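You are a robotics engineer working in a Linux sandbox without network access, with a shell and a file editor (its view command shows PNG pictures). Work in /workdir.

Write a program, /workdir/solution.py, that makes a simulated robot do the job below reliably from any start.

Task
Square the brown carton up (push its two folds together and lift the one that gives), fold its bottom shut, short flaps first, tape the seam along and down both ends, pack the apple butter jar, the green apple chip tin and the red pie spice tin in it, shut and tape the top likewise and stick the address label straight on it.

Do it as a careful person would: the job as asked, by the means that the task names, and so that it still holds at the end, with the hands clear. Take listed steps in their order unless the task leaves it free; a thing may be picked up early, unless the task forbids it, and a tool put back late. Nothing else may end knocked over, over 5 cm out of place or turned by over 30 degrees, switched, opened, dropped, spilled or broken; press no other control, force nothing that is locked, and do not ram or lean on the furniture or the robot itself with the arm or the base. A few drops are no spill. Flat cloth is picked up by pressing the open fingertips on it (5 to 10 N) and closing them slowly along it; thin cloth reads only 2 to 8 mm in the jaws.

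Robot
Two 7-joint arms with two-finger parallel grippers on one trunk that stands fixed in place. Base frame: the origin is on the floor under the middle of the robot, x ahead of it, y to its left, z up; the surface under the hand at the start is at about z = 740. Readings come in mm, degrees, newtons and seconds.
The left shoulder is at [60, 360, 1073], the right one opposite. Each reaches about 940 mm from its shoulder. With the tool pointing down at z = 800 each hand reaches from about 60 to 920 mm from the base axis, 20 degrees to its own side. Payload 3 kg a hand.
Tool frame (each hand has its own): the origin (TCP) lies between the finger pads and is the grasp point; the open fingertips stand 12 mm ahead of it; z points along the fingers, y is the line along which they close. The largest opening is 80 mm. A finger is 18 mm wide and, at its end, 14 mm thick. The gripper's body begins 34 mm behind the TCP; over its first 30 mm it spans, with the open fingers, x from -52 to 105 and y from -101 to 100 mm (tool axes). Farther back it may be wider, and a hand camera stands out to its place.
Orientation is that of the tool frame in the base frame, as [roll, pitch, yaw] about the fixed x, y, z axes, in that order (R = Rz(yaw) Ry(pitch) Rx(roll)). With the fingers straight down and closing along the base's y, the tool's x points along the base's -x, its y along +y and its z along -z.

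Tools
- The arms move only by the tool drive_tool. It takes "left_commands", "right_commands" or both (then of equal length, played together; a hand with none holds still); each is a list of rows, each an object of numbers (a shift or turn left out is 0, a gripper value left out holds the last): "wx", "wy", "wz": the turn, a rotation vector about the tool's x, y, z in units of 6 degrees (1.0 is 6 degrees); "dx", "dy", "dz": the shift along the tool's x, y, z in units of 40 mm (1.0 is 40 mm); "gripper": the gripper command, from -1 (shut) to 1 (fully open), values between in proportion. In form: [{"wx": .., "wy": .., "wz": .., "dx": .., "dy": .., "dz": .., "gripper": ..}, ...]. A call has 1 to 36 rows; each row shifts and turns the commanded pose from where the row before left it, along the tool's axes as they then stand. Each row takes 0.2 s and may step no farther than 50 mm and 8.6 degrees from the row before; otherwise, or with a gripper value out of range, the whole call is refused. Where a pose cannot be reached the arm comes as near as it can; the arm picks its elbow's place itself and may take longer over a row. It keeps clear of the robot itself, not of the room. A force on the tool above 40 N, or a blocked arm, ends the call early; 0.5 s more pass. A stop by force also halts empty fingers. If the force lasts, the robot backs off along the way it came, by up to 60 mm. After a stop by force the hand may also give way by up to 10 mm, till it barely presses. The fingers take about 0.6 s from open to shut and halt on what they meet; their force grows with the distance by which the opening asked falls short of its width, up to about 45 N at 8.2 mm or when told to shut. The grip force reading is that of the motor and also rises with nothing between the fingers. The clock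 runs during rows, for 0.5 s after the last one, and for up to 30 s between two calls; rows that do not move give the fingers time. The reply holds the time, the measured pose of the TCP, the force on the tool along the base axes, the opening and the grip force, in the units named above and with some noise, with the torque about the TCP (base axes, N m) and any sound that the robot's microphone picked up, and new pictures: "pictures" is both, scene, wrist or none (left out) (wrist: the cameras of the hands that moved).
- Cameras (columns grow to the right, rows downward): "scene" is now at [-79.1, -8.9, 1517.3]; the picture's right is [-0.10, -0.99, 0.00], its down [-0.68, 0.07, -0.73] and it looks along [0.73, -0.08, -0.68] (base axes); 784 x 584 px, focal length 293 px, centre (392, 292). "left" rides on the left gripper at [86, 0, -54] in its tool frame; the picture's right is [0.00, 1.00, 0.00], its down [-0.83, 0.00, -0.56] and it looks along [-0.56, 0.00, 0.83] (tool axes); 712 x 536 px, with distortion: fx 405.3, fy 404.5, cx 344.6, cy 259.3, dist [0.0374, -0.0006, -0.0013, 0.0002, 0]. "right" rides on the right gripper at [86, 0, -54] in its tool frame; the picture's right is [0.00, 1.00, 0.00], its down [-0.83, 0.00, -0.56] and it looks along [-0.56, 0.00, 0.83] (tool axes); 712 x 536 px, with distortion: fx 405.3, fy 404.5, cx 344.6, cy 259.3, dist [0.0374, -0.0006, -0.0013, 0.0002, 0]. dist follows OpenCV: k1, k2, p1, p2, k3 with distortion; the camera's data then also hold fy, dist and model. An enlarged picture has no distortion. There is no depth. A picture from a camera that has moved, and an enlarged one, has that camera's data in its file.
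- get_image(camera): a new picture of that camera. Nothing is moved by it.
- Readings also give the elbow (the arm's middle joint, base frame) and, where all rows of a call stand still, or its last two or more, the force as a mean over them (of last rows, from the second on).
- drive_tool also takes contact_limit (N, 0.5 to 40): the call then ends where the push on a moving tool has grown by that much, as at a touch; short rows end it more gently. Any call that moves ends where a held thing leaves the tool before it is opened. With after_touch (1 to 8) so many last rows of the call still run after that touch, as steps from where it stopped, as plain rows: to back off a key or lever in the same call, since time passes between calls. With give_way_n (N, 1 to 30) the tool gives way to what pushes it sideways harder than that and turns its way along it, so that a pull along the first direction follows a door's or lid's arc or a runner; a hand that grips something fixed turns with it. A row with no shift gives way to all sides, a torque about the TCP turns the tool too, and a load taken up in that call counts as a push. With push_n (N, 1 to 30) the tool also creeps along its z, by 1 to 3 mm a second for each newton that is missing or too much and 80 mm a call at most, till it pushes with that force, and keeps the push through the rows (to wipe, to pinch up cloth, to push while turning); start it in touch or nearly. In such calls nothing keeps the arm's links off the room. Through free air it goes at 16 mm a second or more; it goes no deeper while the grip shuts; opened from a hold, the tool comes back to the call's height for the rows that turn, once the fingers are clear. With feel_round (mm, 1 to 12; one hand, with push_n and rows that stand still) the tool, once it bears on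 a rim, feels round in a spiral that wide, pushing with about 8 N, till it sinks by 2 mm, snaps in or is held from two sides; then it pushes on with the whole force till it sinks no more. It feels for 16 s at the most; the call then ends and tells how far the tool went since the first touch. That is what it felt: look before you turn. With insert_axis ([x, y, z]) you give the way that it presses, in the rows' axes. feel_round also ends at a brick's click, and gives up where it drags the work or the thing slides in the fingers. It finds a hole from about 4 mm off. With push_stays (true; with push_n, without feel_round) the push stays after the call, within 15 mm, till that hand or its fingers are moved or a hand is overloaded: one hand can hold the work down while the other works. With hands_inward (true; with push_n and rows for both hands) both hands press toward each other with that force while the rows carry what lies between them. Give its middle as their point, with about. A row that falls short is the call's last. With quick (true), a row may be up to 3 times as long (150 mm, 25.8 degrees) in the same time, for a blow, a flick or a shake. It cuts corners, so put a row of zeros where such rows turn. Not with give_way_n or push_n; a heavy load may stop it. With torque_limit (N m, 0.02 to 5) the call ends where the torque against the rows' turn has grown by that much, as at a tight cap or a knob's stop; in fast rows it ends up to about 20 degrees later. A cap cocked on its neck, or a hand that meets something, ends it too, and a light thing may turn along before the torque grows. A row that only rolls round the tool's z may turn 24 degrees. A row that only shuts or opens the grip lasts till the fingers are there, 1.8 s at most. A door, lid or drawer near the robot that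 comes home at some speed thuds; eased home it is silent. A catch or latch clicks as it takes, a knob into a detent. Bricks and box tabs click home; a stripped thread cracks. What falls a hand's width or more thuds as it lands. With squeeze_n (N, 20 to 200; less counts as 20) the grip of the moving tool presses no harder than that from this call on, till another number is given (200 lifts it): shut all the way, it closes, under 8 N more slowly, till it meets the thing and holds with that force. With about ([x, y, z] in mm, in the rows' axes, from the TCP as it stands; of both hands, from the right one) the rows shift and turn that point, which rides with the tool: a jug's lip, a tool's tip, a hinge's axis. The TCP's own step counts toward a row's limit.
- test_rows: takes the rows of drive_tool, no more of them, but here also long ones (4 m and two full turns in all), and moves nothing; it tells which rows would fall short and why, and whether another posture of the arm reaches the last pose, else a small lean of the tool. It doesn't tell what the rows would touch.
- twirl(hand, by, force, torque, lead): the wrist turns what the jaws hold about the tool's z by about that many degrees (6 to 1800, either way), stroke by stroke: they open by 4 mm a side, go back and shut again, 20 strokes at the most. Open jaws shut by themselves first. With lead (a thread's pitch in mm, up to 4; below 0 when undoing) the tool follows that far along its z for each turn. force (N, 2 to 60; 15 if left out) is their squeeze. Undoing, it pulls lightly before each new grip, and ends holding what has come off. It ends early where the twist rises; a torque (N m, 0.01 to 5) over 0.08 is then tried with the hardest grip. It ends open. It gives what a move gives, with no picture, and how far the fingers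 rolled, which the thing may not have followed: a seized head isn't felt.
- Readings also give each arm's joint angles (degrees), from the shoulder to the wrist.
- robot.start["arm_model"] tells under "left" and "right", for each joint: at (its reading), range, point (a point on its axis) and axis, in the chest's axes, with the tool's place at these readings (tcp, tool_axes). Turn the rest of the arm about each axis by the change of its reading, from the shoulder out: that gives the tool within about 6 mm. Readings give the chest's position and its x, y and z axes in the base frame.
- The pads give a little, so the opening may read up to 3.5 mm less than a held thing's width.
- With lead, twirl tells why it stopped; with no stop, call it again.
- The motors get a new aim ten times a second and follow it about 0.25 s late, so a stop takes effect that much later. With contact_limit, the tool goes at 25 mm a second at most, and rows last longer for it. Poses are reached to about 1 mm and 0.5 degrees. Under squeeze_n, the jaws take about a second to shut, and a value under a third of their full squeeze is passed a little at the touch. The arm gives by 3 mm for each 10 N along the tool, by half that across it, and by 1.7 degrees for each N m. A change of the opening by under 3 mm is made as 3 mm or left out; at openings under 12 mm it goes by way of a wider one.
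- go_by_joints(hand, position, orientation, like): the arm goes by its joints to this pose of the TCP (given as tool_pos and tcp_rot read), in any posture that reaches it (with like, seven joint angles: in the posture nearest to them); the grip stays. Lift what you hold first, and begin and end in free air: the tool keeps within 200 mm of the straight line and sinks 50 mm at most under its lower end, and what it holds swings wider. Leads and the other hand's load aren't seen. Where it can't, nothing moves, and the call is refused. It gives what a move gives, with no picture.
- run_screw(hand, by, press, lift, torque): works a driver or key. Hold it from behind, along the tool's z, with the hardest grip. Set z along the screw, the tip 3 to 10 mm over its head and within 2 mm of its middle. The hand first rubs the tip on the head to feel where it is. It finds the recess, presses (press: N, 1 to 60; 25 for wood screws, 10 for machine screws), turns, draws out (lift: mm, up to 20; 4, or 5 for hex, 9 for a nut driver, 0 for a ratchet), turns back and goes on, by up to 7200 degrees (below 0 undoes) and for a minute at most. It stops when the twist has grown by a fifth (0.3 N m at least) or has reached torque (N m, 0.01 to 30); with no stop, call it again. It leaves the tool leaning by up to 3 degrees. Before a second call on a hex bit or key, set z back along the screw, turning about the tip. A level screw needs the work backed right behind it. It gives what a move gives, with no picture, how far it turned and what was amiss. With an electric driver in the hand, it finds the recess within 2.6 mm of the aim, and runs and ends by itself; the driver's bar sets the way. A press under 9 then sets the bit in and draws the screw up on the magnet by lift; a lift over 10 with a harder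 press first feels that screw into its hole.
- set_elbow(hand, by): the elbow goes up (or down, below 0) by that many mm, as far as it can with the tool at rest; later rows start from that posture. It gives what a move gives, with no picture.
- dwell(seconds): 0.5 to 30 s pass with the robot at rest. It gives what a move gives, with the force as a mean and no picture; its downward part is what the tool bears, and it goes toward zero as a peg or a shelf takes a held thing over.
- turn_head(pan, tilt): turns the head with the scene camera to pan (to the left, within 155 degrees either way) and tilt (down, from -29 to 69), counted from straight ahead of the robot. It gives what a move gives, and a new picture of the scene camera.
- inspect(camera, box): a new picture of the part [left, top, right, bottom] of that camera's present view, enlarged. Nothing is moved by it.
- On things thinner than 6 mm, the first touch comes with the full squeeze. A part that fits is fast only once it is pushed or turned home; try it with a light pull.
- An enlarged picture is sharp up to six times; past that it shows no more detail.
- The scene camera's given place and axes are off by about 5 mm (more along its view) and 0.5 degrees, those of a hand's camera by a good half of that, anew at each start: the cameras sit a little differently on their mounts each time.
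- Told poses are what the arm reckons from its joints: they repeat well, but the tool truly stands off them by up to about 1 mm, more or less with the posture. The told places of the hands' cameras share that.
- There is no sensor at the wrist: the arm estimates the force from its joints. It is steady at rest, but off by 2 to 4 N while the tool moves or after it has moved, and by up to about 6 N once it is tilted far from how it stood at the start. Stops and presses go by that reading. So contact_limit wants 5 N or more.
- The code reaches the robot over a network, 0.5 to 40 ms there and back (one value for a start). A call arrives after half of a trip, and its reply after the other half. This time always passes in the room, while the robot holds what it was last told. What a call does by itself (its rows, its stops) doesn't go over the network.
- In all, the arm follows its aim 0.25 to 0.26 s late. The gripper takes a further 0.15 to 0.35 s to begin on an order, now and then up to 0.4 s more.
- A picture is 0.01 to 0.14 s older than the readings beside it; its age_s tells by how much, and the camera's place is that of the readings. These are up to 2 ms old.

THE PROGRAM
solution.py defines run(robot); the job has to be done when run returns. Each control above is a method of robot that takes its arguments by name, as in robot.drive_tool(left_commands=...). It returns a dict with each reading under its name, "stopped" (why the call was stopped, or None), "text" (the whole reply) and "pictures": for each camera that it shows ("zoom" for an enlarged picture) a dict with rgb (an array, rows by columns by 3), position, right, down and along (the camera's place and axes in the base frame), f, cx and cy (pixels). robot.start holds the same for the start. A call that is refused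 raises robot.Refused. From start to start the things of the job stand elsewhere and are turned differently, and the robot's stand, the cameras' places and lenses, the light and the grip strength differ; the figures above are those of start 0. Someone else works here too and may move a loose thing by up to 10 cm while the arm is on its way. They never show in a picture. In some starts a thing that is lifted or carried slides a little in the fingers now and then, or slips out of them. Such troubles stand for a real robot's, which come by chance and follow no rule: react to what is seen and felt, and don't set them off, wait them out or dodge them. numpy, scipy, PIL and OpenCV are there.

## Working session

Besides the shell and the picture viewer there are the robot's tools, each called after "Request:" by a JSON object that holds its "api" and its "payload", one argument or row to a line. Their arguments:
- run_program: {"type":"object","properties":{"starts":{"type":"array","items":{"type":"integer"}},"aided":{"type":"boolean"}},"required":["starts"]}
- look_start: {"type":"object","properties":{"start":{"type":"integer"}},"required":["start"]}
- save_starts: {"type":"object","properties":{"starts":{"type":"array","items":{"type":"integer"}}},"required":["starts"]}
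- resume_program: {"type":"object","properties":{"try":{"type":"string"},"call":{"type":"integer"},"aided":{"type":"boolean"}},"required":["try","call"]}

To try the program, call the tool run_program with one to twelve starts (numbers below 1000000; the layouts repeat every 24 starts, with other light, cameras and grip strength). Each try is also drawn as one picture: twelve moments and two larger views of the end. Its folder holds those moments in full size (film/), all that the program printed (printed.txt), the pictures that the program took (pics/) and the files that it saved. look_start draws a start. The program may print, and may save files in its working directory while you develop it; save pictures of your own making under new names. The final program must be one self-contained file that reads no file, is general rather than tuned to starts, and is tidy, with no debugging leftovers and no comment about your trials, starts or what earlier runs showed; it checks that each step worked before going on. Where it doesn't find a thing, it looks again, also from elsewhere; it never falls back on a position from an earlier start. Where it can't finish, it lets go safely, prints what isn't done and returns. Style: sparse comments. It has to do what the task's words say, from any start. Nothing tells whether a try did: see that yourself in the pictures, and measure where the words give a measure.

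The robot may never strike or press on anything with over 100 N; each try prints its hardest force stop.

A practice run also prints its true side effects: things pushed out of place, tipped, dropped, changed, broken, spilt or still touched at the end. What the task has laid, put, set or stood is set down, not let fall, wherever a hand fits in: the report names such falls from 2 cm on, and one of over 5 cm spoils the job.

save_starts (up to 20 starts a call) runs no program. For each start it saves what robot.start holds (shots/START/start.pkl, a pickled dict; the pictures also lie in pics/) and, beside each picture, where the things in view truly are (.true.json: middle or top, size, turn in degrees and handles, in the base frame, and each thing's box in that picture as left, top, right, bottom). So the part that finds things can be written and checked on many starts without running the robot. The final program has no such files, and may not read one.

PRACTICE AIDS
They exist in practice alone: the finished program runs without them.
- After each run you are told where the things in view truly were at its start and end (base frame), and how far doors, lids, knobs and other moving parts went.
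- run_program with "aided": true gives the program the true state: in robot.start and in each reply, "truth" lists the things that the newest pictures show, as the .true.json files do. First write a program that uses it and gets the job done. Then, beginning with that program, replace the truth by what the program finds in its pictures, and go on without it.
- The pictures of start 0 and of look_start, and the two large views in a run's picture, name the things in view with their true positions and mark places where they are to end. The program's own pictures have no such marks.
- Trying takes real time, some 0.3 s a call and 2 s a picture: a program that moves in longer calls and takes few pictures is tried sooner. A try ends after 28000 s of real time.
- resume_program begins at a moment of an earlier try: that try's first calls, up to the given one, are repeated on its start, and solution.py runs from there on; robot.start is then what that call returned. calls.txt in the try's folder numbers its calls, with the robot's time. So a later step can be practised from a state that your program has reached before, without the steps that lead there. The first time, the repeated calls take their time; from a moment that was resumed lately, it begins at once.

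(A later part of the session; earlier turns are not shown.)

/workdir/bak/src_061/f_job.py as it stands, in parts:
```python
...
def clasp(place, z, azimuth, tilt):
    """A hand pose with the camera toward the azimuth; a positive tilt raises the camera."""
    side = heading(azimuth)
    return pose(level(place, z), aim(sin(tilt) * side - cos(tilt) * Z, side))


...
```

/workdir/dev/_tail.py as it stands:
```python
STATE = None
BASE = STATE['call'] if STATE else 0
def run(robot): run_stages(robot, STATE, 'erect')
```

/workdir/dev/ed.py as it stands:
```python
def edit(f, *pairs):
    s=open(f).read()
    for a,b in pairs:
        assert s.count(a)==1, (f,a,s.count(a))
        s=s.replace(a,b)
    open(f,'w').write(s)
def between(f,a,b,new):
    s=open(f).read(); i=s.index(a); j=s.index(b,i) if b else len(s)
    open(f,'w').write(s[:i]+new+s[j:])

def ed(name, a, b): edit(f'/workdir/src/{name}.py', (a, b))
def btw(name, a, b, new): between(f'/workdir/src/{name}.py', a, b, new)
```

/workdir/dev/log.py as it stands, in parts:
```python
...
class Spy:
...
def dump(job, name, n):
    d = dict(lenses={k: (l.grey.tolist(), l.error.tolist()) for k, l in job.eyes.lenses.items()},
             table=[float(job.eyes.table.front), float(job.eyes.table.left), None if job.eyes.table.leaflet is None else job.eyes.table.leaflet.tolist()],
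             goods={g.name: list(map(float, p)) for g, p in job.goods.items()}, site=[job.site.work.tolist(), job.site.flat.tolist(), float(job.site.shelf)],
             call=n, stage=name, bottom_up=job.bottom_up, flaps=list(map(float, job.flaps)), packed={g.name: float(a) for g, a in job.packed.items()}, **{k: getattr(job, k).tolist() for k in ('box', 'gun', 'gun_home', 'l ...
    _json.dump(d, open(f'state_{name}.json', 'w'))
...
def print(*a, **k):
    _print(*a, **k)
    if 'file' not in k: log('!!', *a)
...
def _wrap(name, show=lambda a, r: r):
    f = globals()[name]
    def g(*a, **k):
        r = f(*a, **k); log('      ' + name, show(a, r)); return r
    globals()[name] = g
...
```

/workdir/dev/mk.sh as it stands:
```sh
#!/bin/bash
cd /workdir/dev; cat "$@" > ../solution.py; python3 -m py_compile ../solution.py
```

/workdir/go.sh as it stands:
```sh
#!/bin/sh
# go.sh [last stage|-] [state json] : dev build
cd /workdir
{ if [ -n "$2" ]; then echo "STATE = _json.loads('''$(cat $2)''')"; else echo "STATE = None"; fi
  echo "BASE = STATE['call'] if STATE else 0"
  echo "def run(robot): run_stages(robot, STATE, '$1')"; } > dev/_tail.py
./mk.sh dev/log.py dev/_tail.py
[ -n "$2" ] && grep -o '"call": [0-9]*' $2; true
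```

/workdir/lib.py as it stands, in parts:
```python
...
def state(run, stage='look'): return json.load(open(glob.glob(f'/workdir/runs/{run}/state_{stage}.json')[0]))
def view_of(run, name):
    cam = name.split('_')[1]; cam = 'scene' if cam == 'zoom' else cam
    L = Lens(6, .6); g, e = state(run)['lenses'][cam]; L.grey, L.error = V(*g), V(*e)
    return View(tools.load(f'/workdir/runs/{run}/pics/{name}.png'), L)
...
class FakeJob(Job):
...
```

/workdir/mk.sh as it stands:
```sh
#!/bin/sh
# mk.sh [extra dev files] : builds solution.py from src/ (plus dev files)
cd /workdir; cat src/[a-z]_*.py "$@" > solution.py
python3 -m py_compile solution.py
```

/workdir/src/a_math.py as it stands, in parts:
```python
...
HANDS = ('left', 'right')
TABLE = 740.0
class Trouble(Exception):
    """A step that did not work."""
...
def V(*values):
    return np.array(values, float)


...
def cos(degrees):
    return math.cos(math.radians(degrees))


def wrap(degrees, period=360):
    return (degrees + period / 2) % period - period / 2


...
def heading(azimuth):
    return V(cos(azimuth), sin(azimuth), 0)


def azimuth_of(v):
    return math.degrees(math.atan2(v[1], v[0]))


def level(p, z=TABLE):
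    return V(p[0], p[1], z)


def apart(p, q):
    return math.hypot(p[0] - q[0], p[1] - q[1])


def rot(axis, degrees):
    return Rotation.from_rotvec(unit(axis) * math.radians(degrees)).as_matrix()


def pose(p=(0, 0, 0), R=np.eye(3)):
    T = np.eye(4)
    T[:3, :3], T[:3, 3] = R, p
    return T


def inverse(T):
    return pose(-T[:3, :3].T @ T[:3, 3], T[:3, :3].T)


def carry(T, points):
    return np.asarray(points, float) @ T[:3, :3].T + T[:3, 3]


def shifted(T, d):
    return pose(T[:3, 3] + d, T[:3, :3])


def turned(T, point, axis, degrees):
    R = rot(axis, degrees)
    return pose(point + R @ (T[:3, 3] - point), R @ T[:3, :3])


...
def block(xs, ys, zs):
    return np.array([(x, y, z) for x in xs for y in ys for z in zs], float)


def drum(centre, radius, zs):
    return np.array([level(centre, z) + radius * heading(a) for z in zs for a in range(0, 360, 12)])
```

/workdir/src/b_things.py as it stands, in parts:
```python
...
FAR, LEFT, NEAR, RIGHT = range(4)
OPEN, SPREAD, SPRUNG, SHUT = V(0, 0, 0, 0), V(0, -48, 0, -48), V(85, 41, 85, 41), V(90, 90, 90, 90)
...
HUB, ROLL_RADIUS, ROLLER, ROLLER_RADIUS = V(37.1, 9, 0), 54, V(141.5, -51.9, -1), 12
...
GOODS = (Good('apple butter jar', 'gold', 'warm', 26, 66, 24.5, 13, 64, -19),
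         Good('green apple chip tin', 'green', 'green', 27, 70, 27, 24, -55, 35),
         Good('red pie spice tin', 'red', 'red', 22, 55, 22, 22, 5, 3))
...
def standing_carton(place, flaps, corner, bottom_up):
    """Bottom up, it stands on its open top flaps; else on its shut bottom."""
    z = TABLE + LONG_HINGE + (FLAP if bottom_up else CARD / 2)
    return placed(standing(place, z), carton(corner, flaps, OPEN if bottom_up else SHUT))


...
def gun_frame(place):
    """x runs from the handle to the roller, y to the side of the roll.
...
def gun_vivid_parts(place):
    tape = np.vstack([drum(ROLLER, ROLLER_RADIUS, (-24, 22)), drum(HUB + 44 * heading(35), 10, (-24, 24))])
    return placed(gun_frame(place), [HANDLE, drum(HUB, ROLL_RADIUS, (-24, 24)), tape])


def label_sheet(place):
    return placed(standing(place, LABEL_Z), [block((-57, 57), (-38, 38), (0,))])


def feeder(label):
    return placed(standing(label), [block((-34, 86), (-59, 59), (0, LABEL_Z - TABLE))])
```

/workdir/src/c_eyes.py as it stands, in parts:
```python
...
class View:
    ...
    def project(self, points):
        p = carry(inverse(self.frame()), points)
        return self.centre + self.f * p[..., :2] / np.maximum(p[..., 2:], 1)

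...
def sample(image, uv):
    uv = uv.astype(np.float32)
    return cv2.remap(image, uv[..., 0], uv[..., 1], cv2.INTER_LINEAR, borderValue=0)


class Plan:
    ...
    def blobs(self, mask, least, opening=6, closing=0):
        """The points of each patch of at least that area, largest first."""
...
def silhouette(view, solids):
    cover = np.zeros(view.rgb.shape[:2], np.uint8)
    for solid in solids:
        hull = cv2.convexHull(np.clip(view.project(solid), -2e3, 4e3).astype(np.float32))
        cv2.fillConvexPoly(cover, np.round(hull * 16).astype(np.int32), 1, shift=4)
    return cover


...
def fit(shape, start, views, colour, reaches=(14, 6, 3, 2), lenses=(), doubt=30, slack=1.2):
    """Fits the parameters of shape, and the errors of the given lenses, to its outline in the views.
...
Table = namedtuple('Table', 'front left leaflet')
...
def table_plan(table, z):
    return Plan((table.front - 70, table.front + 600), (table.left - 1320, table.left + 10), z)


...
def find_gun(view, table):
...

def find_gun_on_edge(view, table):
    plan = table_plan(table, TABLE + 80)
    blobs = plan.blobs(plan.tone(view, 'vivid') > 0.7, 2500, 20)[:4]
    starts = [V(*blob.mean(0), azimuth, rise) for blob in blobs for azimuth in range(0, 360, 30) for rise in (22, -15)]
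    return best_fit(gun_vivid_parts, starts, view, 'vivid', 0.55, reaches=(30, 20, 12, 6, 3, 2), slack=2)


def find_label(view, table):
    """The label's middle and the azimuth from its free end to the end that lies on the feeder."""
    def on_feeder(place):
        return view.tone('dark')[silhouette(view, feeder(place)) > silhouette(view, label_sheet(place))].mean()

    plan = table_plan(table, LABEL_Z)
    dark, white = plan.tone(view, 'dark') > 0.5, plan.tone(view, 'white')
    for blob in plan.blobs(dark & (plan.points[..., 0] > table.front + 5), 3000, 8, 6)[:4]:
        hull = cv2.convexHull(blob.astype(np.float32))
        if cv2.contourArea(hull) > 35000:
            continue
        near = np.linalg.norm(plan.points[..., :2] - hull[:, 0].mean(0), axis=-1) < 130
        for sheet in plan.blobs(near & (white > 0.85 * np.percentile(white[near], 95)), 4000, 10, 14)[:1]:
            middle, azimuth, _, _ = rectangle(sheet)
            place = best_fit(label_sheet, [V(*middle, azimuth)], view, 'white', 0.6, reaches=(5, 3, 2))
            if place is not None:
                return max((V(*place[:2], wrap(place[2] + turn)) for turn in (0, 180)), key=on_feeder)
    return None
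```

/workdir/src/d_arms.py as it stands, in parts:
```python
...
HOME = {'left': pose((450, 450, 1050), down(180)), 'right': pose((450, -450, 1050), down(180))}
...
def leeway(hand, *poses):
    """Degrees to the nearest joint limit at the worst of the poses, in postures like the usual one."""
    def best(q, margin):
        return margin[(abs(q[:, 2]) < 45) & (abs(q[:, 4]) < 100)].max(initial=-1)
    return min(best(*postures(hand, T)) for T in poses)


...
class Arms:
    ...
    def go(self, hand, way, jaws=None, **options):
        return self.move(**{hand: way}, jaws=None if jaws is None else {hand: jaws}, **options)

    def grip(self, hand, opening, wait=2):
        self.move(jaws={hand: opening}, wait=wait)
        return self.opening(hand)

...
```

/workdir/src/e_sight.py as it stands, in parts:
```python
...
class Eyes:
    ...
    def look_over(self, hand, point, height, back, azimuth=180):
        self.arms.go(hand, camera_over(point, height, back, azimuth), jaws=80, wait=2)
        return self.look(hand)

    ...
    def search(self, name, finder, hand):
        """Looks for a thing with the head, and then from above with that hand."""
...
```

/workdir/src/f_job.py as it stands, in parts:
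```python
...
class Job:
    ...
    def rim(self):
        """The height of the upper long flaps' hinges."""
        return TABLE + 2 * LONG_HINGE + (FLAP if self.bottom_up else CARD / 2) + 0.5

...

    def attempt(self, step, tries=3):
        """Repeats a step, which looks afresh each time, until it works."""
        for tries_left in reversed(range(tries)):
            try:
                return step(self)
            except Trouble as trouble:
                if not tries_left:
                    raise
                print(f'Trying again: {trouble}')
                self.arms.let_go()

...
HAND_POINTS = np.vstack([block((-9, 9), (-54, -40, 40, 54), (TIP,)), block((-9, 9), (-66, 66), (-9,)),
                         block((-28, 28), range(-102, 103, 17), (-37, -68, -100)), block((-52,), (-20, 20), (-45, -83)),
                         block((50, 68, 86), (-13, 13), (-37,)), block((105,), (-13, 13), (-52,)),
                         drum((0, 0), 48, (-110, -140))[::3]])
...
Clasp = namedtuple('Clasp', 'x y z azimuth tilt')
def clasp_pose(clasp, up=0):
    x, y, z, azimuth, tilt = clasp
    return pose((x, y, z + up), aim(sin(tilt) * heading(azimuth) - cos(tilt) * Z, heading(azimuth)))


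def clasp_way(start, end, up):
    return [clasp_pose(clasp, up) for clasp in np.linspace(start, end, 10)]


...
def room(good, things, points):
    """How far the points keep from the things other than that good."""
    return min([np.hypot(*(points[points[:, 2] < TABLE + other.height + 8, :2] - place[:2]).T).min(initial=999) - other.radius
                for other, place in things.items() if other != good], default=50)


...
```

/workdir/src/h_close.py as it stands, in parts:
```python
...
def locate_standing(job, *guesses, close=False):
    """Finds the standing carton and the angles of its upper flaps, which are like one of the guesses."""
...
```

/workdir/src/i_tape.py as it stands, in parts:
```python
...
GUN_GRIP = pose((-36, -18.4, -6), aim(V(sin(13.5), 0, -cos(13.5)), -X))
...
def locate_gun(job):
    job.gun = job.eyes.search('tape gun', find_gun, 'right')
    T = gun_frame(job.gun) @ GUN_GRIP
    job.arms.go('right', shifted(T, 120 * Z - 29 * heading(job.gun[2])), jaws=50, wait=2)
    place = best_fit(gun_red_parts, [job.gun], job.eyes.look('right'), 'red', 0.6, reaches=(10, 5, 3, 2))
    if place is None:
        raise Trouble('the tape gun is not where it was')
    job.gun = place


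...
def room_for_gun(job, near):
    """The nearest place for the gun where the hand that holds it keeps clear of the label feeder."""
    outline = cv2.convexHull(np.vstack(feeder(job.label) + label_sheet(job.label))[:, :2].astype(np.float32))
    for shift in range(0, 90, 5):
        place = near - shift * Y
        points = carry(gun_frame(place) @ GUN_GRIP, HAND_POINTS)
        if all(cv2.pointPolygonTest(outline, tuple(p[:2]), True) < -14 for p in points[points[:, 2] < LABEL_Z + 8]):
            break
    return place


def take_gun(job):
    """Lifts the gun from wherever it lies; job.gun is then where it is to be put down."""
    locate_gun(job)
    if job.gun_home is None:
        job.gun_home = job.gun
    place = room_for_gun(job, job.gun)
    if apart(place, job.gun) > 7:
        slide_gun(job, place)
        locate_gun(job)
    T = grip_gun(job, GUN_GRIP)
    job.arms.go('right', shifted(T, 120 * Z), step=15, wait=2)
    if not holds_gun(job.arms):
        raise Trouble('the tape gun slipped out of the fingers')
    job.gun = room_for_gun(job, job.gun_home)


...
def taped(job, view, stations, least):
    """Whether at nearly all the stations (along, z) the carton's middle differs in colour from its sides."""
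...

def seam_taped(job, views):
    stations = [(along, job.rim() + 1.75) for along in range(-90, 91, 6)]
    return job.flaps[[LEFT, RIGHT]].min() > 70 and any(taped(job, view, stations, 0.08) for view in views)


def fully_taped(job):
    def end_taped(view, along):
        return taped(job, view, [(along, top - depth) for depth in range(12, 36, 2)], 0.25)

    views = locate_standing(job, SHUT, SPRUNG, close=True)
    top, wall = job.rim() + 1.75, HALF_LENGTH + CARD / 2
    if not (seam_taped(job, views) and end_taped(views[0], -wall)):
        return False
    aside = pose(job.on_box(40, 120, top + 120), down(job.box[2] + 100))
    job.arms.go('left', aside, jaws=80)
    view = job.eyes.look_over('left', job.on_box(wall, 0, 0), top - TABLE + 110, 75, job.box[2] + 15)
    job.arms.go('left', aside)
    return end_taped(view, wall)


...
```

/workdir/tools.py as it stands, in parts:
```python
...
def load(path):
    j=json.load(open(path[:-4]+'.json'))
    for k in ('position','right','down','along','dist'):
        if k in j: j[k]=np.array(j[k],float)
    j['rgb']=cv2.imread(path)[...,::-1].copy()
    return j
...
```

View /workdir/v/a.png

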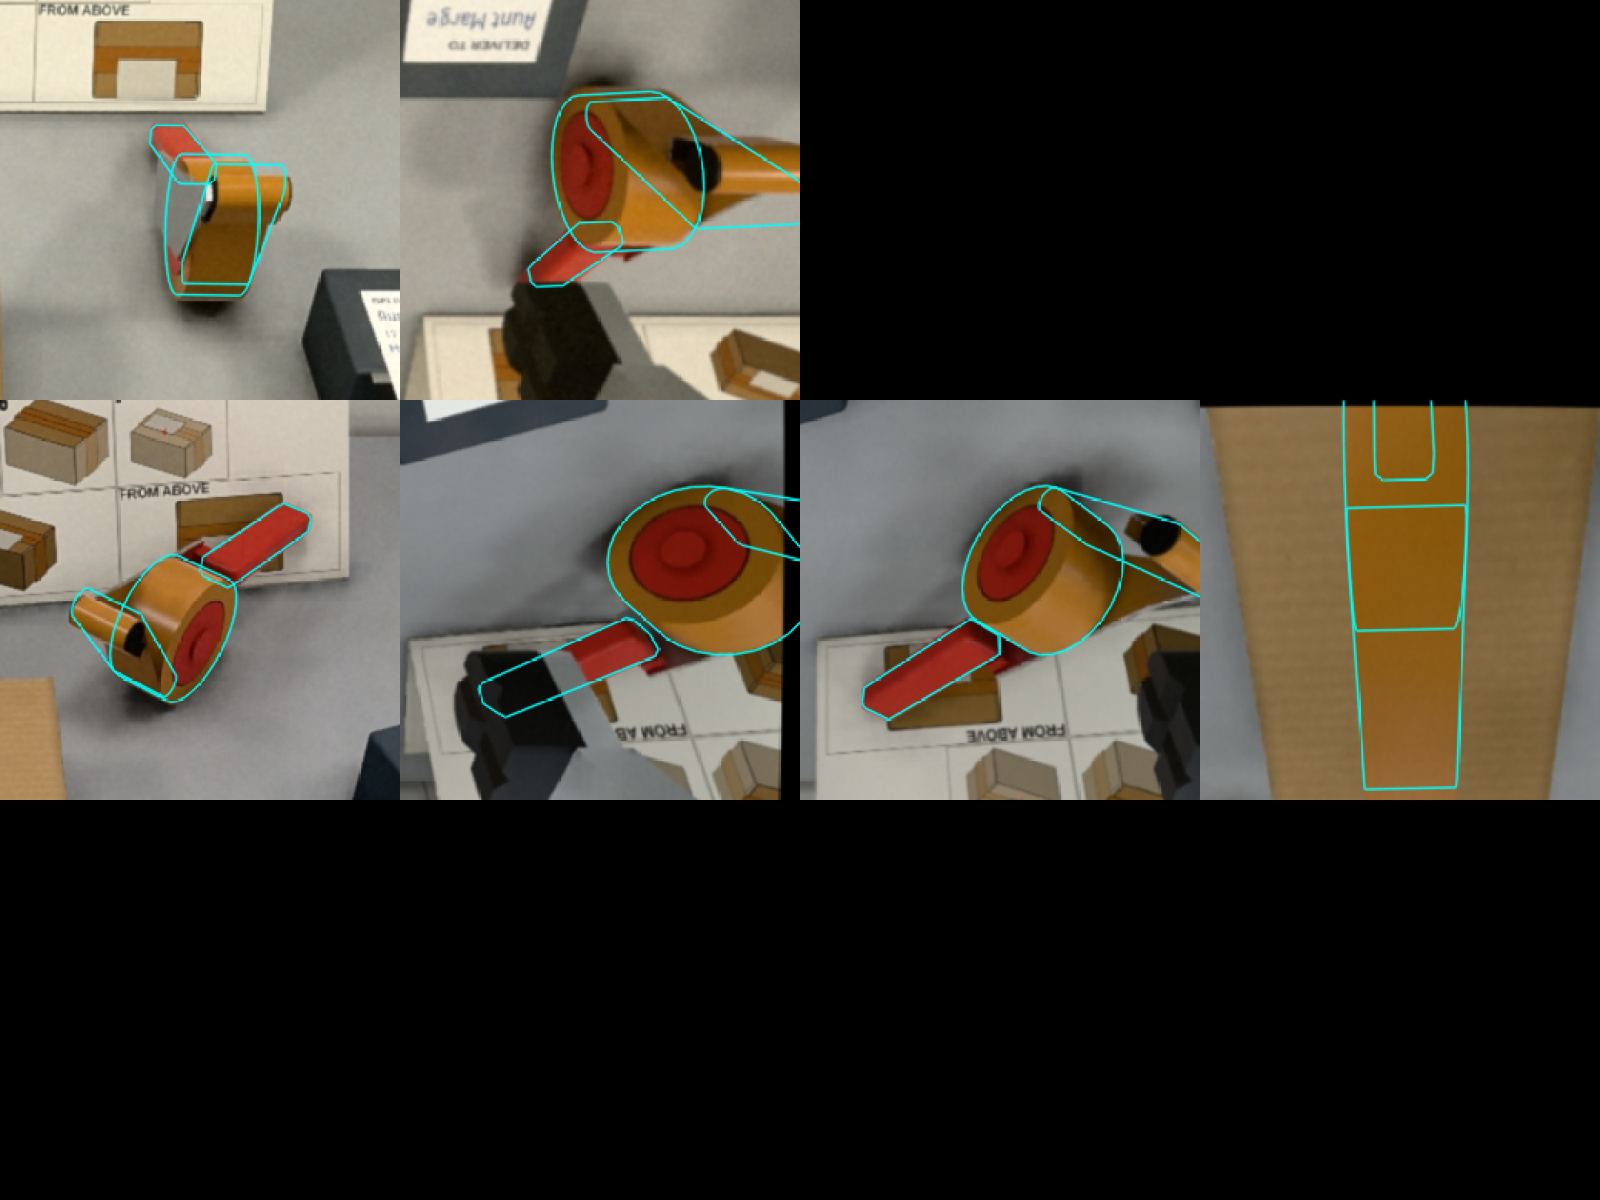

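```bash
cd /workdir/dev && python3 - <<'E'
from ed import *
btw('c_eyes','def find_gun_on_edge','def find_label','')
ed('i_tape',"""    job.gun = job.eyes.search('tape gun', find_gun, 'right')
    T = gun_frame(job.gun) @ GUN_GRIP
    job.arms.go('right', shifted(T, 120 * Z - 29""","""    job.gun = gun_at_hand(job)
    T = gun_frame(job.gun) @ GUN_GRIP
    job.arms.go('right', shifted(T, 120 * Z - 29""")
btw('i_tape',"    outline = cv2.convexHull(np.vstack(feeder(job.label)","def take_gun","""    for shift in range(0, 90, 5):
        place = near - shift * Y
        if clear_of(feeder(job.label) + label_sheet(job.label), carry(gun_frame(place) @ GUN_GRIP, HAND_POINTS)) > 14:
            break
    return place


""")
ed('i_tape','''def seam_taped(job, views):
    stations = [(along, job.rim() + 1.75) for along in range(-90, 91, 6)]
    return job.flaps[[LEFT, RIGHT]].min() > 70 and any(taped(job, view, stations, 0.08) for view in views)


''','')
ed('i_tape','''    if not (seam_taped(job, views) and end_taped(views[0], -wall)):
''','''    seam_taped = any(taped(job, view, [(along, top) for along in range(-90, 91, 6)], 0.08) for view in views)
    if not (job.flaps[[LEFT, RIGHT]].min() > 70 and seam_taped and end_taped(views[0], -wall)):
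''')
ed('a_math','''def drum(centre, radius, zs):
    return np.array([level(centre, z) + radius * heading(a) for z in zs for a in range(0, 360, 12)])
''','''def drum(centre, radius, zs):
    return np.array([level(centre, z) + radius * heading(a) for z in zs for a in range(0, 360, 12)])


def clear_of(solids, points):
    """How far the points that are not above the solids keep from them sideways."""
    corners = np.vstack(solids)
    outline = cv2.convexHull(corners[:, :2].astype(np.float32))
    low = points[points[:, 2] < corners[:, 2].max() + 8]
    return min((-cv2.pointPolygonTest(outline, p, True) for p in low[:, :2].tolist()), default=999)
''')
E
cat > /workdir/src/i_tape_fallen.py <<'E'


# ---------------------------------------------------------------- a fallen tape gun

HANDLE_HOLD, EDGE_RISE = V(-45, -18.4, 6), 22


def gun_at_hand(job):
    """Finds the gun. If it has fallen on edge or far from its place, it is fetched back first."""
    for _ in range(5):
        with contextlib.suppress(Trouble):
            place = job.eyes.search('tape gun', find_gun, 'right')
            home = place if job.gun_home is None else job.gun_home
            if apart(place, home) < 150 and abs(wrap(place[2] - home[2])) < 45:
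                return place
        fetch_gun(job, sight_fallen_gun(job))
    raise Trouble('the tape gun could not be fetched back')


def sight_fallen_gun(job):
    def roll_in(view, table):
        plan = table_plan(table, TABLE + ROLL_RADIUS)
        tone = view.tone('vivid') * (1 - silhouette(view, [np.vstack(job.standing_carton())]))
        middles = [blob.mean(0) for blob in plan.blobs(sample(tone, view.project(plan.points)) > 0.5, 2500, 20)]
        return next((p for p in middles if all(apart(p, good) > 70 for good in job.goods.values())), None)

    def shares(place):
        return [fit(gun_vivid_parts, place, [view], 'vivid', (3,), doubt=1, slack=2)[1] for view in views]

    locate_standing(job, SPRUNG, SHUT)
    x, y = job.eyes.search('tape gun', roll_in, 'right')
    hand, side = ('left', -1) if y > job.box[1] else ('right', 1)
    views = [job.eyes.look_over(hand, (min(x, 790), y), 400, 200, 180 + side * turn) for turn in (15, 75)]
    job.arms.home()
    starts = [V(x, y, azimuth, *rise) for azimuth in range(0, 360, 30) for rise in ((), (EDGE_RISE,), (-10,))]
    places = [fit(gun_vivid_parts, start, views, 'vivid', (50, 35, 20, 12, 6, 3, 2))[0] for start in starts]
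    place = max(places, key=lambda p: sum(shares(p)))
    if max(shares(place)) < 0.55:
        raise Trouble('it is not clear how the tape gun lies')
    return place


def gun_clasps(hand, place):
    """By the handle if the gun lies flat, by the roller's ends if it stands on edge."""
    middle = 125 if hand == 'left' else 235
    if len(place) == 3:
        point, holds = HANDLE_HOLD, itertools.product((180,), (-18, 0, 12, 22))
    else:
        point, holds = ROLLER, ((0, 0), (0, -20), (0, -40), (180, 0), (180, 20), (180, 40))
    return [Clasp(*carry(gun_frame(place), point), middle + wrap(place[2] + turn - middle), tilt) for turn, tilt in holds]


def unhindered(job, hand, poses, held=()):
    """Whether the hand reaches these poses while it, and the points of what it holds, keep clear of all things."""
    points = np.vstack([*(carry(T, HAND_POINTS) for T in poses), *held])
    if points[:, 2].min() < TABLE or room(None, job.goods, points) < 8 or leeway(hand, *poses) < 5:
        return False
    things = [job.standing_carton(), feeder(job.label) + label_sheet(job.label)]
    if job.eyes.table.leaflet is not None:
        things += [[level(p, TABLE + z) + (z - 40) / 3 * X for p in job.eyes.table.leaflet] for z in (40, 100, 180, 270)]
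    return all(clear_of(thing, points) > 8 for thing in things)


def gun_landings(job, hand, place, start):
    """The ways to lay the gun flat where the right hand can take it next, its own place first."""
    table, home = job.eyes.table, room_for_gun(job, job.gun_home)
    spots = block(np.arange(table.front + 90, 800, 40), np.arange(max(table.left - 1220, -640), 330, 40), range(-180, 180, 30))
    for spot in [home, *sorted(spots, key=lambda p: apart(p, home) + abs(wrap(p[2] - home[2])))]:
        swept = gun_vivid_parts(spot)
        if len(place) == 3:
            end = gun_clasps(hand, spot)[0]
            way = [clasp_pose(end, 30), clasp_pose(end)]
        else:
            azimuth = spot[2] + EDGE_RISE
            nose, edge = heading(azimuth), level(carry(gun_frame(spot), HUB)) + ROLL_RADIUS * heading(azimuth + 90)
            on_edge = V(*(edge + 24 * heading(azimuth + 90))[:2], azimuth, EDGE_RISE)
            last = gun_clasps(hand, on_edge)[0 if cos(start.azimuth - place[2]) > 0 else 3]
            end, T = Clasp(*(last[:3] - 230 * nose), *last[3:]), clasp_pose(last)
            way = [clasp_pose(end, 160), shifted(T, 95 * Z - 80 * nose), *(turned(T, edge, nose, a) for a in (0, 20, 40, 58))]
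            swept += gun_vivid_parts(on_edge)
        if unhindered(job, hand, way, swept):
            if any(unhindered(job, 'right', [clasp_pose(c), clasp_pose(c, 250)]) for c in gun_clasps('right', spot)):
                yield end, way


def plan_fetching(job, place):
    def hanging(clasp, up):
        """The gun swings down about the jaws: to rest on the hand's camera, or right below its roller."""
        flat, azimuth = len(place) == 3, place[2] + clasp[3] - start.azimuth
        R = rot(Y, clasp[4] + 18) if flat else rot(Y, -68) @ rot(X, -90)
        T = pose(clasp[:3] + up * Z, rot(Z, azimuth) @ R) @ pose(-HANDLE_HOLD if flat else -ROLLER) @ inverse(gun_frame(place))
        return carry(T, np.vstack(gun_vivid_parts(place))[::3])

    for hand in HANDS[::-1]:
        for start in gun_clasps(hand, place):
            if not unhindered(job, hand, [clasp_pose(start, up) for up in (0, 60, 1000 - start.z)]):
                continue
            for (end, landing), up in itertools.product(itertools.islice(gun_landings(job, hand, place, start), 12), (200, 270, 340)):
                way = clasp_way(start, end, up)
                if unhindered(job, hand, way, [hanging(clasp, up) for clasp in np.linspace(start, end, 10)]):
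                    return hand, start, way, landing
    raise Trouble('the tape gun has fallen where no hand can get at it')


def fetch_gun(job, place):
    arms, opening = job.arms, 50 if len(place) == 3 else 80
    hand, start, way, landing = plan_fetching(job, place)
    arms.go(hand, clasp_way(Clasp(*HOME[hand][:3, 3], 180, 0), start._replace(z=1000), 0) + [clasp_pose(start, 45)], jaws=opening)
    if arms.go(hand, clasp_pose(start), step=10, wait=1, contact_limit=9):
        raise Trouble('the fingers struck the tape gun')
    if not opening - 35 < arms.grip(hand, 0) < opening - 15:
        raise Trouble('the fingers missed the tape gun')
    arms.go(hand, way + landing[:1], step=20, turn=6)
    arms.go(hand, landing[1:], step=10, turn=5, wait=1)
    arms.grip(hand, opening)
    arms.go(hand, shifted(landing[-1], -60 * landing[-1][:3, 2]), step=8)
    arms.home()
E
cd /workdir/dev && python3 - <<'E'
from ed import *
ed('f_job','''    def attempt(self, step, tries=3):''','''    def standing_carton(self):
        return standing_carton(self.box, self.flaps, 90, self.bottom_up)

    def attempt(self, step, tries=3):''')
E
cd /workdir; ls src; cat > t26.py <<'E'
from lib import *
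class E: pass
def job_of(run, stage, bottom_up, flaps, box=None, goods=True):
    d=state(run,stage); job=FakeJob(box or d['box'],bottom_up); job.eyes=E(); t=d['table']
    job.eyes.table=Table(t[0],t[1],None if t[2] is None else np.array(t[2])); job.flaps=flaps
    job.goods={g:V(*d['goods'][g.name]) for g in GOODS if g.name in d['goods']}; job.label=V(*d['label']); job.gun_home=V(*d.get('gun_home',d['gun']))
    return job
def chain(job,place,verbose=True):
    for k in range(4):
        t=time.time()
        try: hand,start,way,landing=plan_fetching(job,place)
        except Trouble as e:
            if verbose: print('   ',place,'FAIL',f'{time.time()-t:.1f}s')
            return False
        T=landing[-1]
        if len(place)==3: G=T@inverse(pose(HANDLE_HOLD,clasp_pose(Clasp(0,0,0,180,-18))[:3,:3]))
        else:
            T0=landing[2]; az=azimuth_of(T0[:3,0])+(0 if cos(start.azimuth-place[2])>0 else 180); G=gun_frame(V(0,0,az,22)); G=shifted(G,T0[:3,3]-carry(G,ROLLER))
            G=turned(G,level(carry(G,HUB))-24*heading(az+90),heading(az),90)
        new=V(*G[:2,3],azimuth_of(G[:3,0]))
        if verbose: print('   ',place,hand,np.array(start),'up',round(way[0][2,3]-start.z),'->',new,f'{time.time()-t:.1f}s')
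        place=new
        if apart(place,job.gun_home)<150 and abs(wrap(place[2]-job.gun_home[2]))<45: return True
    return False
if __name__=='__main__':
    v=view_of('099_start186','265_right'); v2=view_of('099_start186','260_zoom')
    p186=fit(gun_vivid_parts,V(770,-120,225,22),[v,v2],'vivid',(30,20,12,6,3,2)); print(p186)
    t=state('075_start26')['table']; p26=find_gun(view_of('075_start26','254_zoom'),Table(t[0],t[1],None)); print(p26)
    for run,stage,bu,fl,p in [('061_start1','fold2',False,SPRUNG,V(809,-265,182,22)),('070_start0','tape2',False,SHUT,V(828,-161,140,5)),('099_start186','fold1',True,SPRUNG,p186[0]),('075_start26','fold1',True,SPRUNG,p26)]:
        job=job_of(run,stage,bu,fl); print(run,job.box,job.gun_home,job.label,job.eyes.table[:2],job.eyes.table.leaflet[:,0].min()); print(chain(job,p))
E
python3 t26.py
```

```text
a_math.py
b_things.py
c_eyes.py
d_arms.py
e_sight.py
f_job.py
g_square.py
h_close.py
i_tape.py
i_tape_fallen.py
j_pack.py
k_label.py
z_run.py
(array([ 722. , -108.8,  219.5,   18.7]), np.float64(0.3881578947368421))
[ 910.2  151.1 -145.4]Traceback (most recent call last):
  File "/workdir/t26.py", line 30, in <module>
    job=job_of(run,stage,bu,fl); print(run,job.box,job.gun_home,job.label,job.eyes.table[:2],job.eyes.table.leaflet[:,0].min()); print(chain(job,p))
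                                                                                             ~~~~~~~~~~~~~~~~~~~~~~^^^^^
TypeError: 'NoneType' object is not subscriptable
```

```bash
cd /workdir; sed -i 's/job.eyes.table.leaflet\[:,0\].min())/job.eyes.table.leaflet is not None and job.eyes.table.leaflet[:,0].min())/' t26.py; python3 t26.py
```

```text
(array([ 722. , -108.8,  219.5,   18.7]), np.float64(0.3881578947368421))
[ 910.2  151.1 -145.4]
061_start1 [651.1 -16.8  -2.3] [ 778.7 -525.9    9.7] [ 651.4 -390.2   -0.1] (556.0, 496.0) False
    [ 809. -265.  182.   22.] right [ 735.  -266.6  889.6  182.     0. ] up 200 -> [ 686. -640. -120.] 4.1s
    [ 686. -640. -120.] right [ 692.6 -591.8  775.    60.   -18. ] up 200 -> [ 778.7 -540.9    9.7] 0.1s
True
070_start0 [609.3  12.7   2. ] [ 732.4 -525.9   -7.1] [ 626.4 -370.3   19.2] (508.0, 496.0) 928.0
    [ 828. -161.  140.    5.] right [753.  -96.8 863.8 140.    0. ] up 200 -> [ 638. -600.   90.] 3.6s
    [ 638. -600.   90.] right [ 656.4 -645.   775.   270.   -18. ] up 200 -> [ 732.4 -530.9   -7.1] 0.1s
True
099_start186 [612.3   9.7   1.3] [ 812.8 -395.1   -0.4] [ 568.4 -320.8  -10.8] (456.0, 544.0) 876.0
    [ 722.  -108.8  219.5   18.7] right [ 660.1 -158.5  885.1  219.5  -40. ] up 200 -> [ 746. -440.  120.] 3.5s
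    [ 746. -440.  120.] right [ 784.4 -469.8  775.   300.   -18. ] up 200 -> [ 812.8 -395.1   -0.4] 0.1s
True
075_start26 [616.7  10.9   0.4] [ 782.3 -414.3   -2.3] [ 671.9 -274.2   12.8] (504.0, 596.0) 912.0
    [ 910.2  151.1 -145.4] FAIL 0.0s
False
```

```bash
cd /workdir; python3 - <<'E'
from t26 import *
job=job_of('075_start26','fold1',True,SPRUNG); p=V(910.2,151.1,-145.4); print(job.eyes.table.leaflet.tolist())
c0=gun_clasps('left',p)[0]
for tilt in (12,22,30,38):
    c=c0._replace(tilt=tilt)
    pts=carry(clasp_pose(c),HAND_POINTS)
    print(tilt,[round(leeway('left',clasp_pose(c,u))) for u in (0,60,150,225,340)],[round(clear_of([[level(q, TABLE + z) + (z - 40) / 3 * X for q in job.eyes.table.leaflet]],pts)) for z in (40,100,180,270)],round(clear_of(job.standing_carton(),pts)), round(clear_of(gun_vivid_parts(p)[1:2],pts)))
E
```

```text
[[1120.0, 112.0], [1048.0, 112.0], [928.0, 104.0], [912.0, -100.0], [912.0, -124.0], [916.0, -152.0], [984.0, -160.0], [1032.0, -160.0], [1112.0, -140.0], [1120.0, -136.0]]
12 [-1, -1, -1, -1, -1] [25, -17, 6, 9] 168 23
22 [-1, -1, -1, -1, -1] [24, -15, -3, 10] 148 -35
30 [-1, -1, -1, -1, -1] [24, -13, -2, 9] 134 -37
38 [-1, -1, -1, -1, -1] [-24, -11, -4, 11] 122 -38
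```

```bash
cat > /workdir/src/i_tape_fallen.py <<'E'


# ---------------------------------------------------------------- a fallen tape gun

HANDLE_HOLD, EDGE_RISE = V(-45, -18.4, 8), 22


def gun_at_hand(job):
    """Finds the gun. If it has fallen on edge or far from its place, it is fetched back first."""
    for _ in range(5):
        with contextlib.suppress(Trouble):
            place = job.eyes.search('tape gun', find_gun, 'right')
            home = place if job.gun_home is None else job.gun_home
            if apart(place, home) < 150 and abs(wrap(place[2] - home[2])) < 45:
                return place
        fetch_gun(job, sight_fallen_gun(job))
    raise Trouble('the tape gun could not be fetched back')


def sight_fallen_gun(job):
    def roll_in(view, table):
        plan = table_plan(table, TABLE + ROLL_RADIUS)
        tone = view.tone('vivid') * (1 - silhouette(view, [np.vstack(job.standing_carton())]))
        middles = [blob.mean(0) for blob in plan.blobs(sample(tone, view.project(plan.points)) > 0.5, 2500, 20)]
        return next((p for p in middles if all(apart(p, good) > 70 for good in job.goods.values())), None)

    def shares(place):
        return [fit(gun_vivid_parts, place, [view], 'vivid', (3,), doubt=1, slack=2)[1] for view in views]

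    locate_standing(job, SPRUNG, SHUT)
    x, y = job.eyes.search('tape gun', roll_in, 'right')
    views = [job.eyes.look_over('right', (min(x, 790), y), 400, 200, azimuth) for azimuth in (195, 255)]
    job.arms.home()
    starts = [V(x, y, azimuth, *rise) for azimuth in range(0, 360, 30) for rise in ((), (EDGE_RISE,), (-10,))]
    places = [fit(gun_vivid_parts, start, views, 'vivid', (50, 35, 20, 12, 6, 3, 2))[0] for start in starts]
    place = max(places, key=lambda p: sum(shares(p)))
    if max(shares(place)) < 0.55:
        raise Trouble('it is not clear how the tape gun lies')
    return place


def gun_clasps(place):
    """By the handle if the gun lies flat, by the roller's ends if it stands on edge."""
    if len(place) == 3:
        point, holds = HANDLE_HOLD, itertools.product((180,), (-18, 0, 10, 20))
    else:
        point, holds = ROLLER, ((0, 0), (180, 0), (0, -20), (180, 20), (0, -40), (180, 40))
    return [Clasp(*carry(gun_frame(place), point), (place[2] + turn - 55) % 360 + 55, tilt) for turn, tilt in holds]


def unhindered(job, poses, held=()):
    """Whether the right hand reaches these poses while it and what it holds keep clear of all things."""
    points = np.vstack([*(carry(T, HAND_POINTS) for T in poses), *held])
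    if points[:, 2].min() < TABLE - 1 or room(None, job.goods, points) < 8 or leeway('right', *poses) < 5:
        return False
    things, leaflet = [job.standing_carton(), feeder(job.label) + label_sheet(job.label)], job.eyes.table.leaflet
    if leaflet is not None:
        things += [[level(p, TABLE + z) + (z - 40) / 3 * X for p in leaflet] for z in (40, 100, 180, 270)]
    return all(clear_of(thing, points) > 8 for thing in things)


def gun_landings(job, place, start):
    """Ways to lay the gun flat where it can be taken again, the nearest to its own place first.

    A gun that hangs by its roller is trailed onto its edge and leant over onto its plate.
    """
    table, home = job.eyes.table, room_for_gun(job, job.gun_home)
    spots = block(np.arange(table.front + 90, 800, 40), np.arange(max(table.left - 1220, -640), -100, 40), range(-180, 180, 30))
    for spot in [home, *sorted(spots, key=lambda p: apart(p, home) + abs(wrap(p[2] - home[2])))]:
        swept, end = gun_vivid_parts(spot), gun_clasps(spot)[0]
        way = [clasp_pose(end, 60), clasp_pose(end)]
        if len(place) == 4:
            nose, left = heading(spot[2] + EDGE_RISE), heading(spot[2] + EDGE_RISE + 90)
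            rim = level(carry(gun_frame(spot), HUB)) + ROLL_RADIUS * left
            on_edge = V(*(rim + 24 * left)[:2], spot[2] + EDGE_RISE, EDGE_RISE)
            last = gun_clasps(on_edge)[int(cos(start.azimuth - place[2]) < 0)]
            end, T = Clasp(*last[:3] - 230 * nose, *last[3:]), clasp_pose(last)
            way = [clasp_pose(end, 160), shifted(T, 95 * Z - 80 * nose), *(turned(T, rim, nose, a) for a in (0, 20, 40, 58))]
            swept += gun_vivid_parts(on_edge)
        if unhindered(job, way, swept) and any(unhindered(job, [clasp_pose(c), clasp_pose(c, 250)]) for c in gun_clasps(spot)):
            yield end, way


def plan_fetching(job, place):
    def hanging(clasp, up):
        """The gun swings down about the jaws: to rest on the hand's camera, or right below its roller."""
        swung = pose(R=rot(Y, clasp[4] + 18)) @ pose(-HANDLE_HOLD) if len(place) == 3 else pose(R=rot(Y, -68) @ rot(X, -90)) @ pose(-ROLLER)
        T = pose(clasp[:3] + up * Z, rot(Z, place[2] + clasp[3] - start.azimuth)) @ swung @ inverse(gun_frame(place))
        return carry(T, np.vstack(gun_vivid_parts(place))[::3])

    for start in gun_clasps(place):
        if unhindered(job, [clasp_pose(start, up) for up in (0, 60, 1000 - start.z)]):
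            for (end, landing), up in itertools.product(itertools.islice(gun_landings(job, place, start), 12), (200, 270, 340)):
                way = clasp_way(start, end, up)
                if unhindered(job, way, [hanging(clasp, up) for clasp in np.linspace(start, end, 10)]):
                    return start, way, landing
    raise Trouble('the tape gun has fallen where the hand cannot get at it')


def fetch_gun(job, place):
    arms, opening = job.arms, 50 if len(place) == 3 else 80
    start, way, landing = plan_fetching(job, place)
    over = clasp_way(Clasp(*HOME['right'][:3, 3], 180, 0), start._replace(z=1000), 0)
    arms.go('right', over + [clasp_pose(start, 45)], jaws=opening)
    if arms.go('right', clasp_pose(start), step=10, wait=1, contact_limit=9):
        raise Trouble('the fingers struck the tape gun')
    if not opening - 35 < arms.grip('right', 0) < opening - 15:
        raise Trouble('the fingers missed the tape gun')
    arms.go('right', way + landing[:1], step=20, turn=6)
    arms.go('right', landing[1:], step=10, turn=5, wait=1)
    arms.grip('right', opening)
    arms.go('right', shifted(landing[-1], -60 * landing[-1][:3, 2]), step=8)
E
cd /workdir; sed -i 's/hand,start,way,landing=plan/start,way,landing=plan/; s/place,hand,np.array/place,np.array/' t26.py; python3 t26.py
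python3 - <<'E'
import json
d=json.load(open('/workdir/runs/099_start186/state_fold1.json')); d['gun_home']=d['gun']; d['call']=165; json.dump(d,open('/workdir/dev/s_186.json','w'))
E
cat >> dev/log.py <<'E'
_wrap('sight_fallen_gun'); _wrap('plan_fetching', lambda a, r: (np.array(r[0]), r[1][0][2, 3], r[2][-1][:3, 3]))
E
./go.sh tape1 dev/s_186.json
```

```text
(array([ 722. , -108.8,  219.5,   18.7]), np.float64(0.3881578947368421))
[ 910.2  151.1 -145.4]
061_start1 [651.1 -16.8  -2.3] [ 778.7 -525.9    9.7] [ 651.4 -390.2   -0.1] (556.0, 496.0) False
    [ 809. -265.  182.   22.] [ 735.  -266.6  889.6  182.     0. ] up 200 -> [ 686. -640. -120.] 2.4s
    [ 686. -640. -120.] [ 692.6 -591.8  777.    60.   -18. ] up 200 -> [ 778.7 -540.9    9.7] 0.1s
True
070_start0 [609.3  12.7   2. ] [ 732.4 -525.9   -7.1] [ 626.4 -370.3   19.2] (508.0, 496.0) 928.0
    [ 828. -161.  140.    5.] [753.  -96.8 863.8 140.    0. ] up 200 -> [ 638. -600.   90.] 3.5s
    [ 638. -600.   90.] [ 656.4 -645.   777.   270.   -18. ] up 200 -> [ 732.4 -530.9   -7.1] 0.1s
True
099_start186 [612.3   9.7   1.3] [ 812.8 -395.1   -0.4] [ 568.4 -320.8  -10.8] (456.0, 544.0) 876.0
    [ 722.  -108.8  219.5   18.7] [ 660.1 -158.5  885.1  219.5  -40. ] up 200 -> [ 746. -440.  120.] 3.5s
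    [ 746. -440.  120.] [ 784.4 -469.8  777.   300.   -18. ] up 200 -> [ 812.8 -395.1   -0.4] 0.1s
True
075_start26 [616.7  10.9   0.4] [ 782.3 -414.3   -2.3] [ 671.9 -274.2   12.8] (504.0, 596.0) 912.0
    [ 910.2  151.1 -145.4] FAIL 0.0s
False
"call": 165
```

Request:
{"api": "resume_program", "payload": {
  "try": "099_start186",
  "call": 165,
  "aided": true
}}

```text
start 186: the program ran to its end; ended at 558 s after 142 calls; force stops 0; side effects: none; picture: runs/100_start186/film.png
truly, at the start (base frame, mm): brown carton middle [653.0, 60.0, 742.0], turned -101.0 degrees; apple butter jar middle [633.0, 248.0, 773.0], turned 1.0 degrees; brown carton inside top [609.0, 69.0, 813.0], turned -101.0 degrees; green apple chip tin middle [718.0, 233.0, 775.0], turned -60.0 degrees; red pie spice tin middle [753.0, 317.0, 767.0], turned 108.0 degrees; address label middle [566.0, -320.0, 815.0], turned -101.0 degrees; label feeder middle [592.0, -325.0, 777.0], turned -101.0 degrees; brown carton right wall middle [621.0, -107.0, 744.0], turned to 2.0 degrees (shut 90.0, open 0.0); brown carton back wall middle [627.0, -77.0, 751.0], turned to 178.0 degrees (shut 90.0, open 0.0); brown carton right bottom flap middle [540.0, -91.0, 744.0], turned to -0.0 degrees (shut 90.0, open 0.0); brown carton right top flap middle [702.0, -122.0, 744.0], turned to -0.0 degrees (shut 90.0, open 0.0); brown carton back bottom flap middle [542.0, -61.0, 751.0], turned to 0.0 degrees (shut 90.0, open 0.0); brown carton back top flap middle [712.0, -93.0, 751.0], turned to 0.0 degrees (shut 90.0, open 0.0); red tape gun middle [809.0, -395.0, 769.0], turned -1.0 degrees; brown carton left bottom flap middle [578.0, 105.0, 748.0], turned to 0.0 degrees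 (shut 90.0, open 0.0); brown carton front bottom flap middle [568.0, 77.0, 742.0], turned to 0.0 degrees (shut 90.0, open 0.0)
truly, at the end (base frame, mm): brown carton middle [600.0, -35.0, 861.0], turned 9.0 degrees; apple butter jar middle [565.0, 484.0, 773.0], turned 1.0 degrees; brown carton inside top [589.0, 35.0, 906.0], turned 9.0 degrees; green apple chip tin middle [505.0, 404.0, 775.0], turned -75.0 degrees; red pie spice tin middle [606.0, 385.0, 767.0], turned 138.0 degrees; address label middle [566.0, -320.0, 815.0], turned -101.0 degrees; label feeder middle [592.0, -325.0, 777.0], turned -101.0 degrees; brown carton back bottom flap middle [583.0, 79.0, 934.0], turned to 51.4 degrees (shut 90.0, open 0.0); brown carton back wall middle [578.0, 107.0, 861.0], turned to 90.5 degrees (shut 90.0, open 0.0)
truly, parts that move: brown carton right wall turns from 90 (shut) to 0 (open) degrees: 2 at the start, 2 to 135 on the way, 89.5 at the end; brown carton back wall turns from 90 (shut) to 0 (open) degrees: 178 at the start, 45 to 178 on the way, 90.5 at the end; brown carton right bottom flap turns from 90 (shut) to 0 (open) degrees: -0 at the start, -0 to 112.7 on the way, 87.1 at the end; brown carton right top flap turns from 90 (shut) to 0 (open) degrees: -0 at the start, -0 to 0.1 on the way, 0.1 at the end; brown carton back bottom flap turns from 90 (shut) to 0 (open) degrees: 0 at the start, -13.9 to 90 on the way, 51.4 at the end; brown carton back top flap turns from 90 (shut) to 0 (open) degrees: 0 at the start, 0 to 3.8 on the way, 0.7 at the end; brown carton left bottom flap turns from 90 (shut) to 0 (open) degrees: 0 at the start, 0 to 112.9 on the way, 87.1 at the end; brown carton front bottom flap turns from 90 (shut) to 0 (open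) degrees: 0 at the start, -0.4 to 90 on the way, 51.5 at the end
Trying again: the tape gun has fallen where the hand cannot get at it
Trying again: the tape gun has fallen where the hand cannot get at it
Trying again: the tape gun has fallen where the hand cannot get at it
Trying again: the tape gun has fallen where the hand cannot get at it
Trying again: the tape gun has fallen where the hand cannot get at it
Trying again: the tape gun has fallen where the hand cannot get at it
Trying again: the tape gun has fallen where the hand cannot get at it
Trying again: the tape gun has fallen where the hand cannot get at it
FAILED tape1 at call 307: Trouble('the tape gun has fallen where the hand cannot get at it')
```

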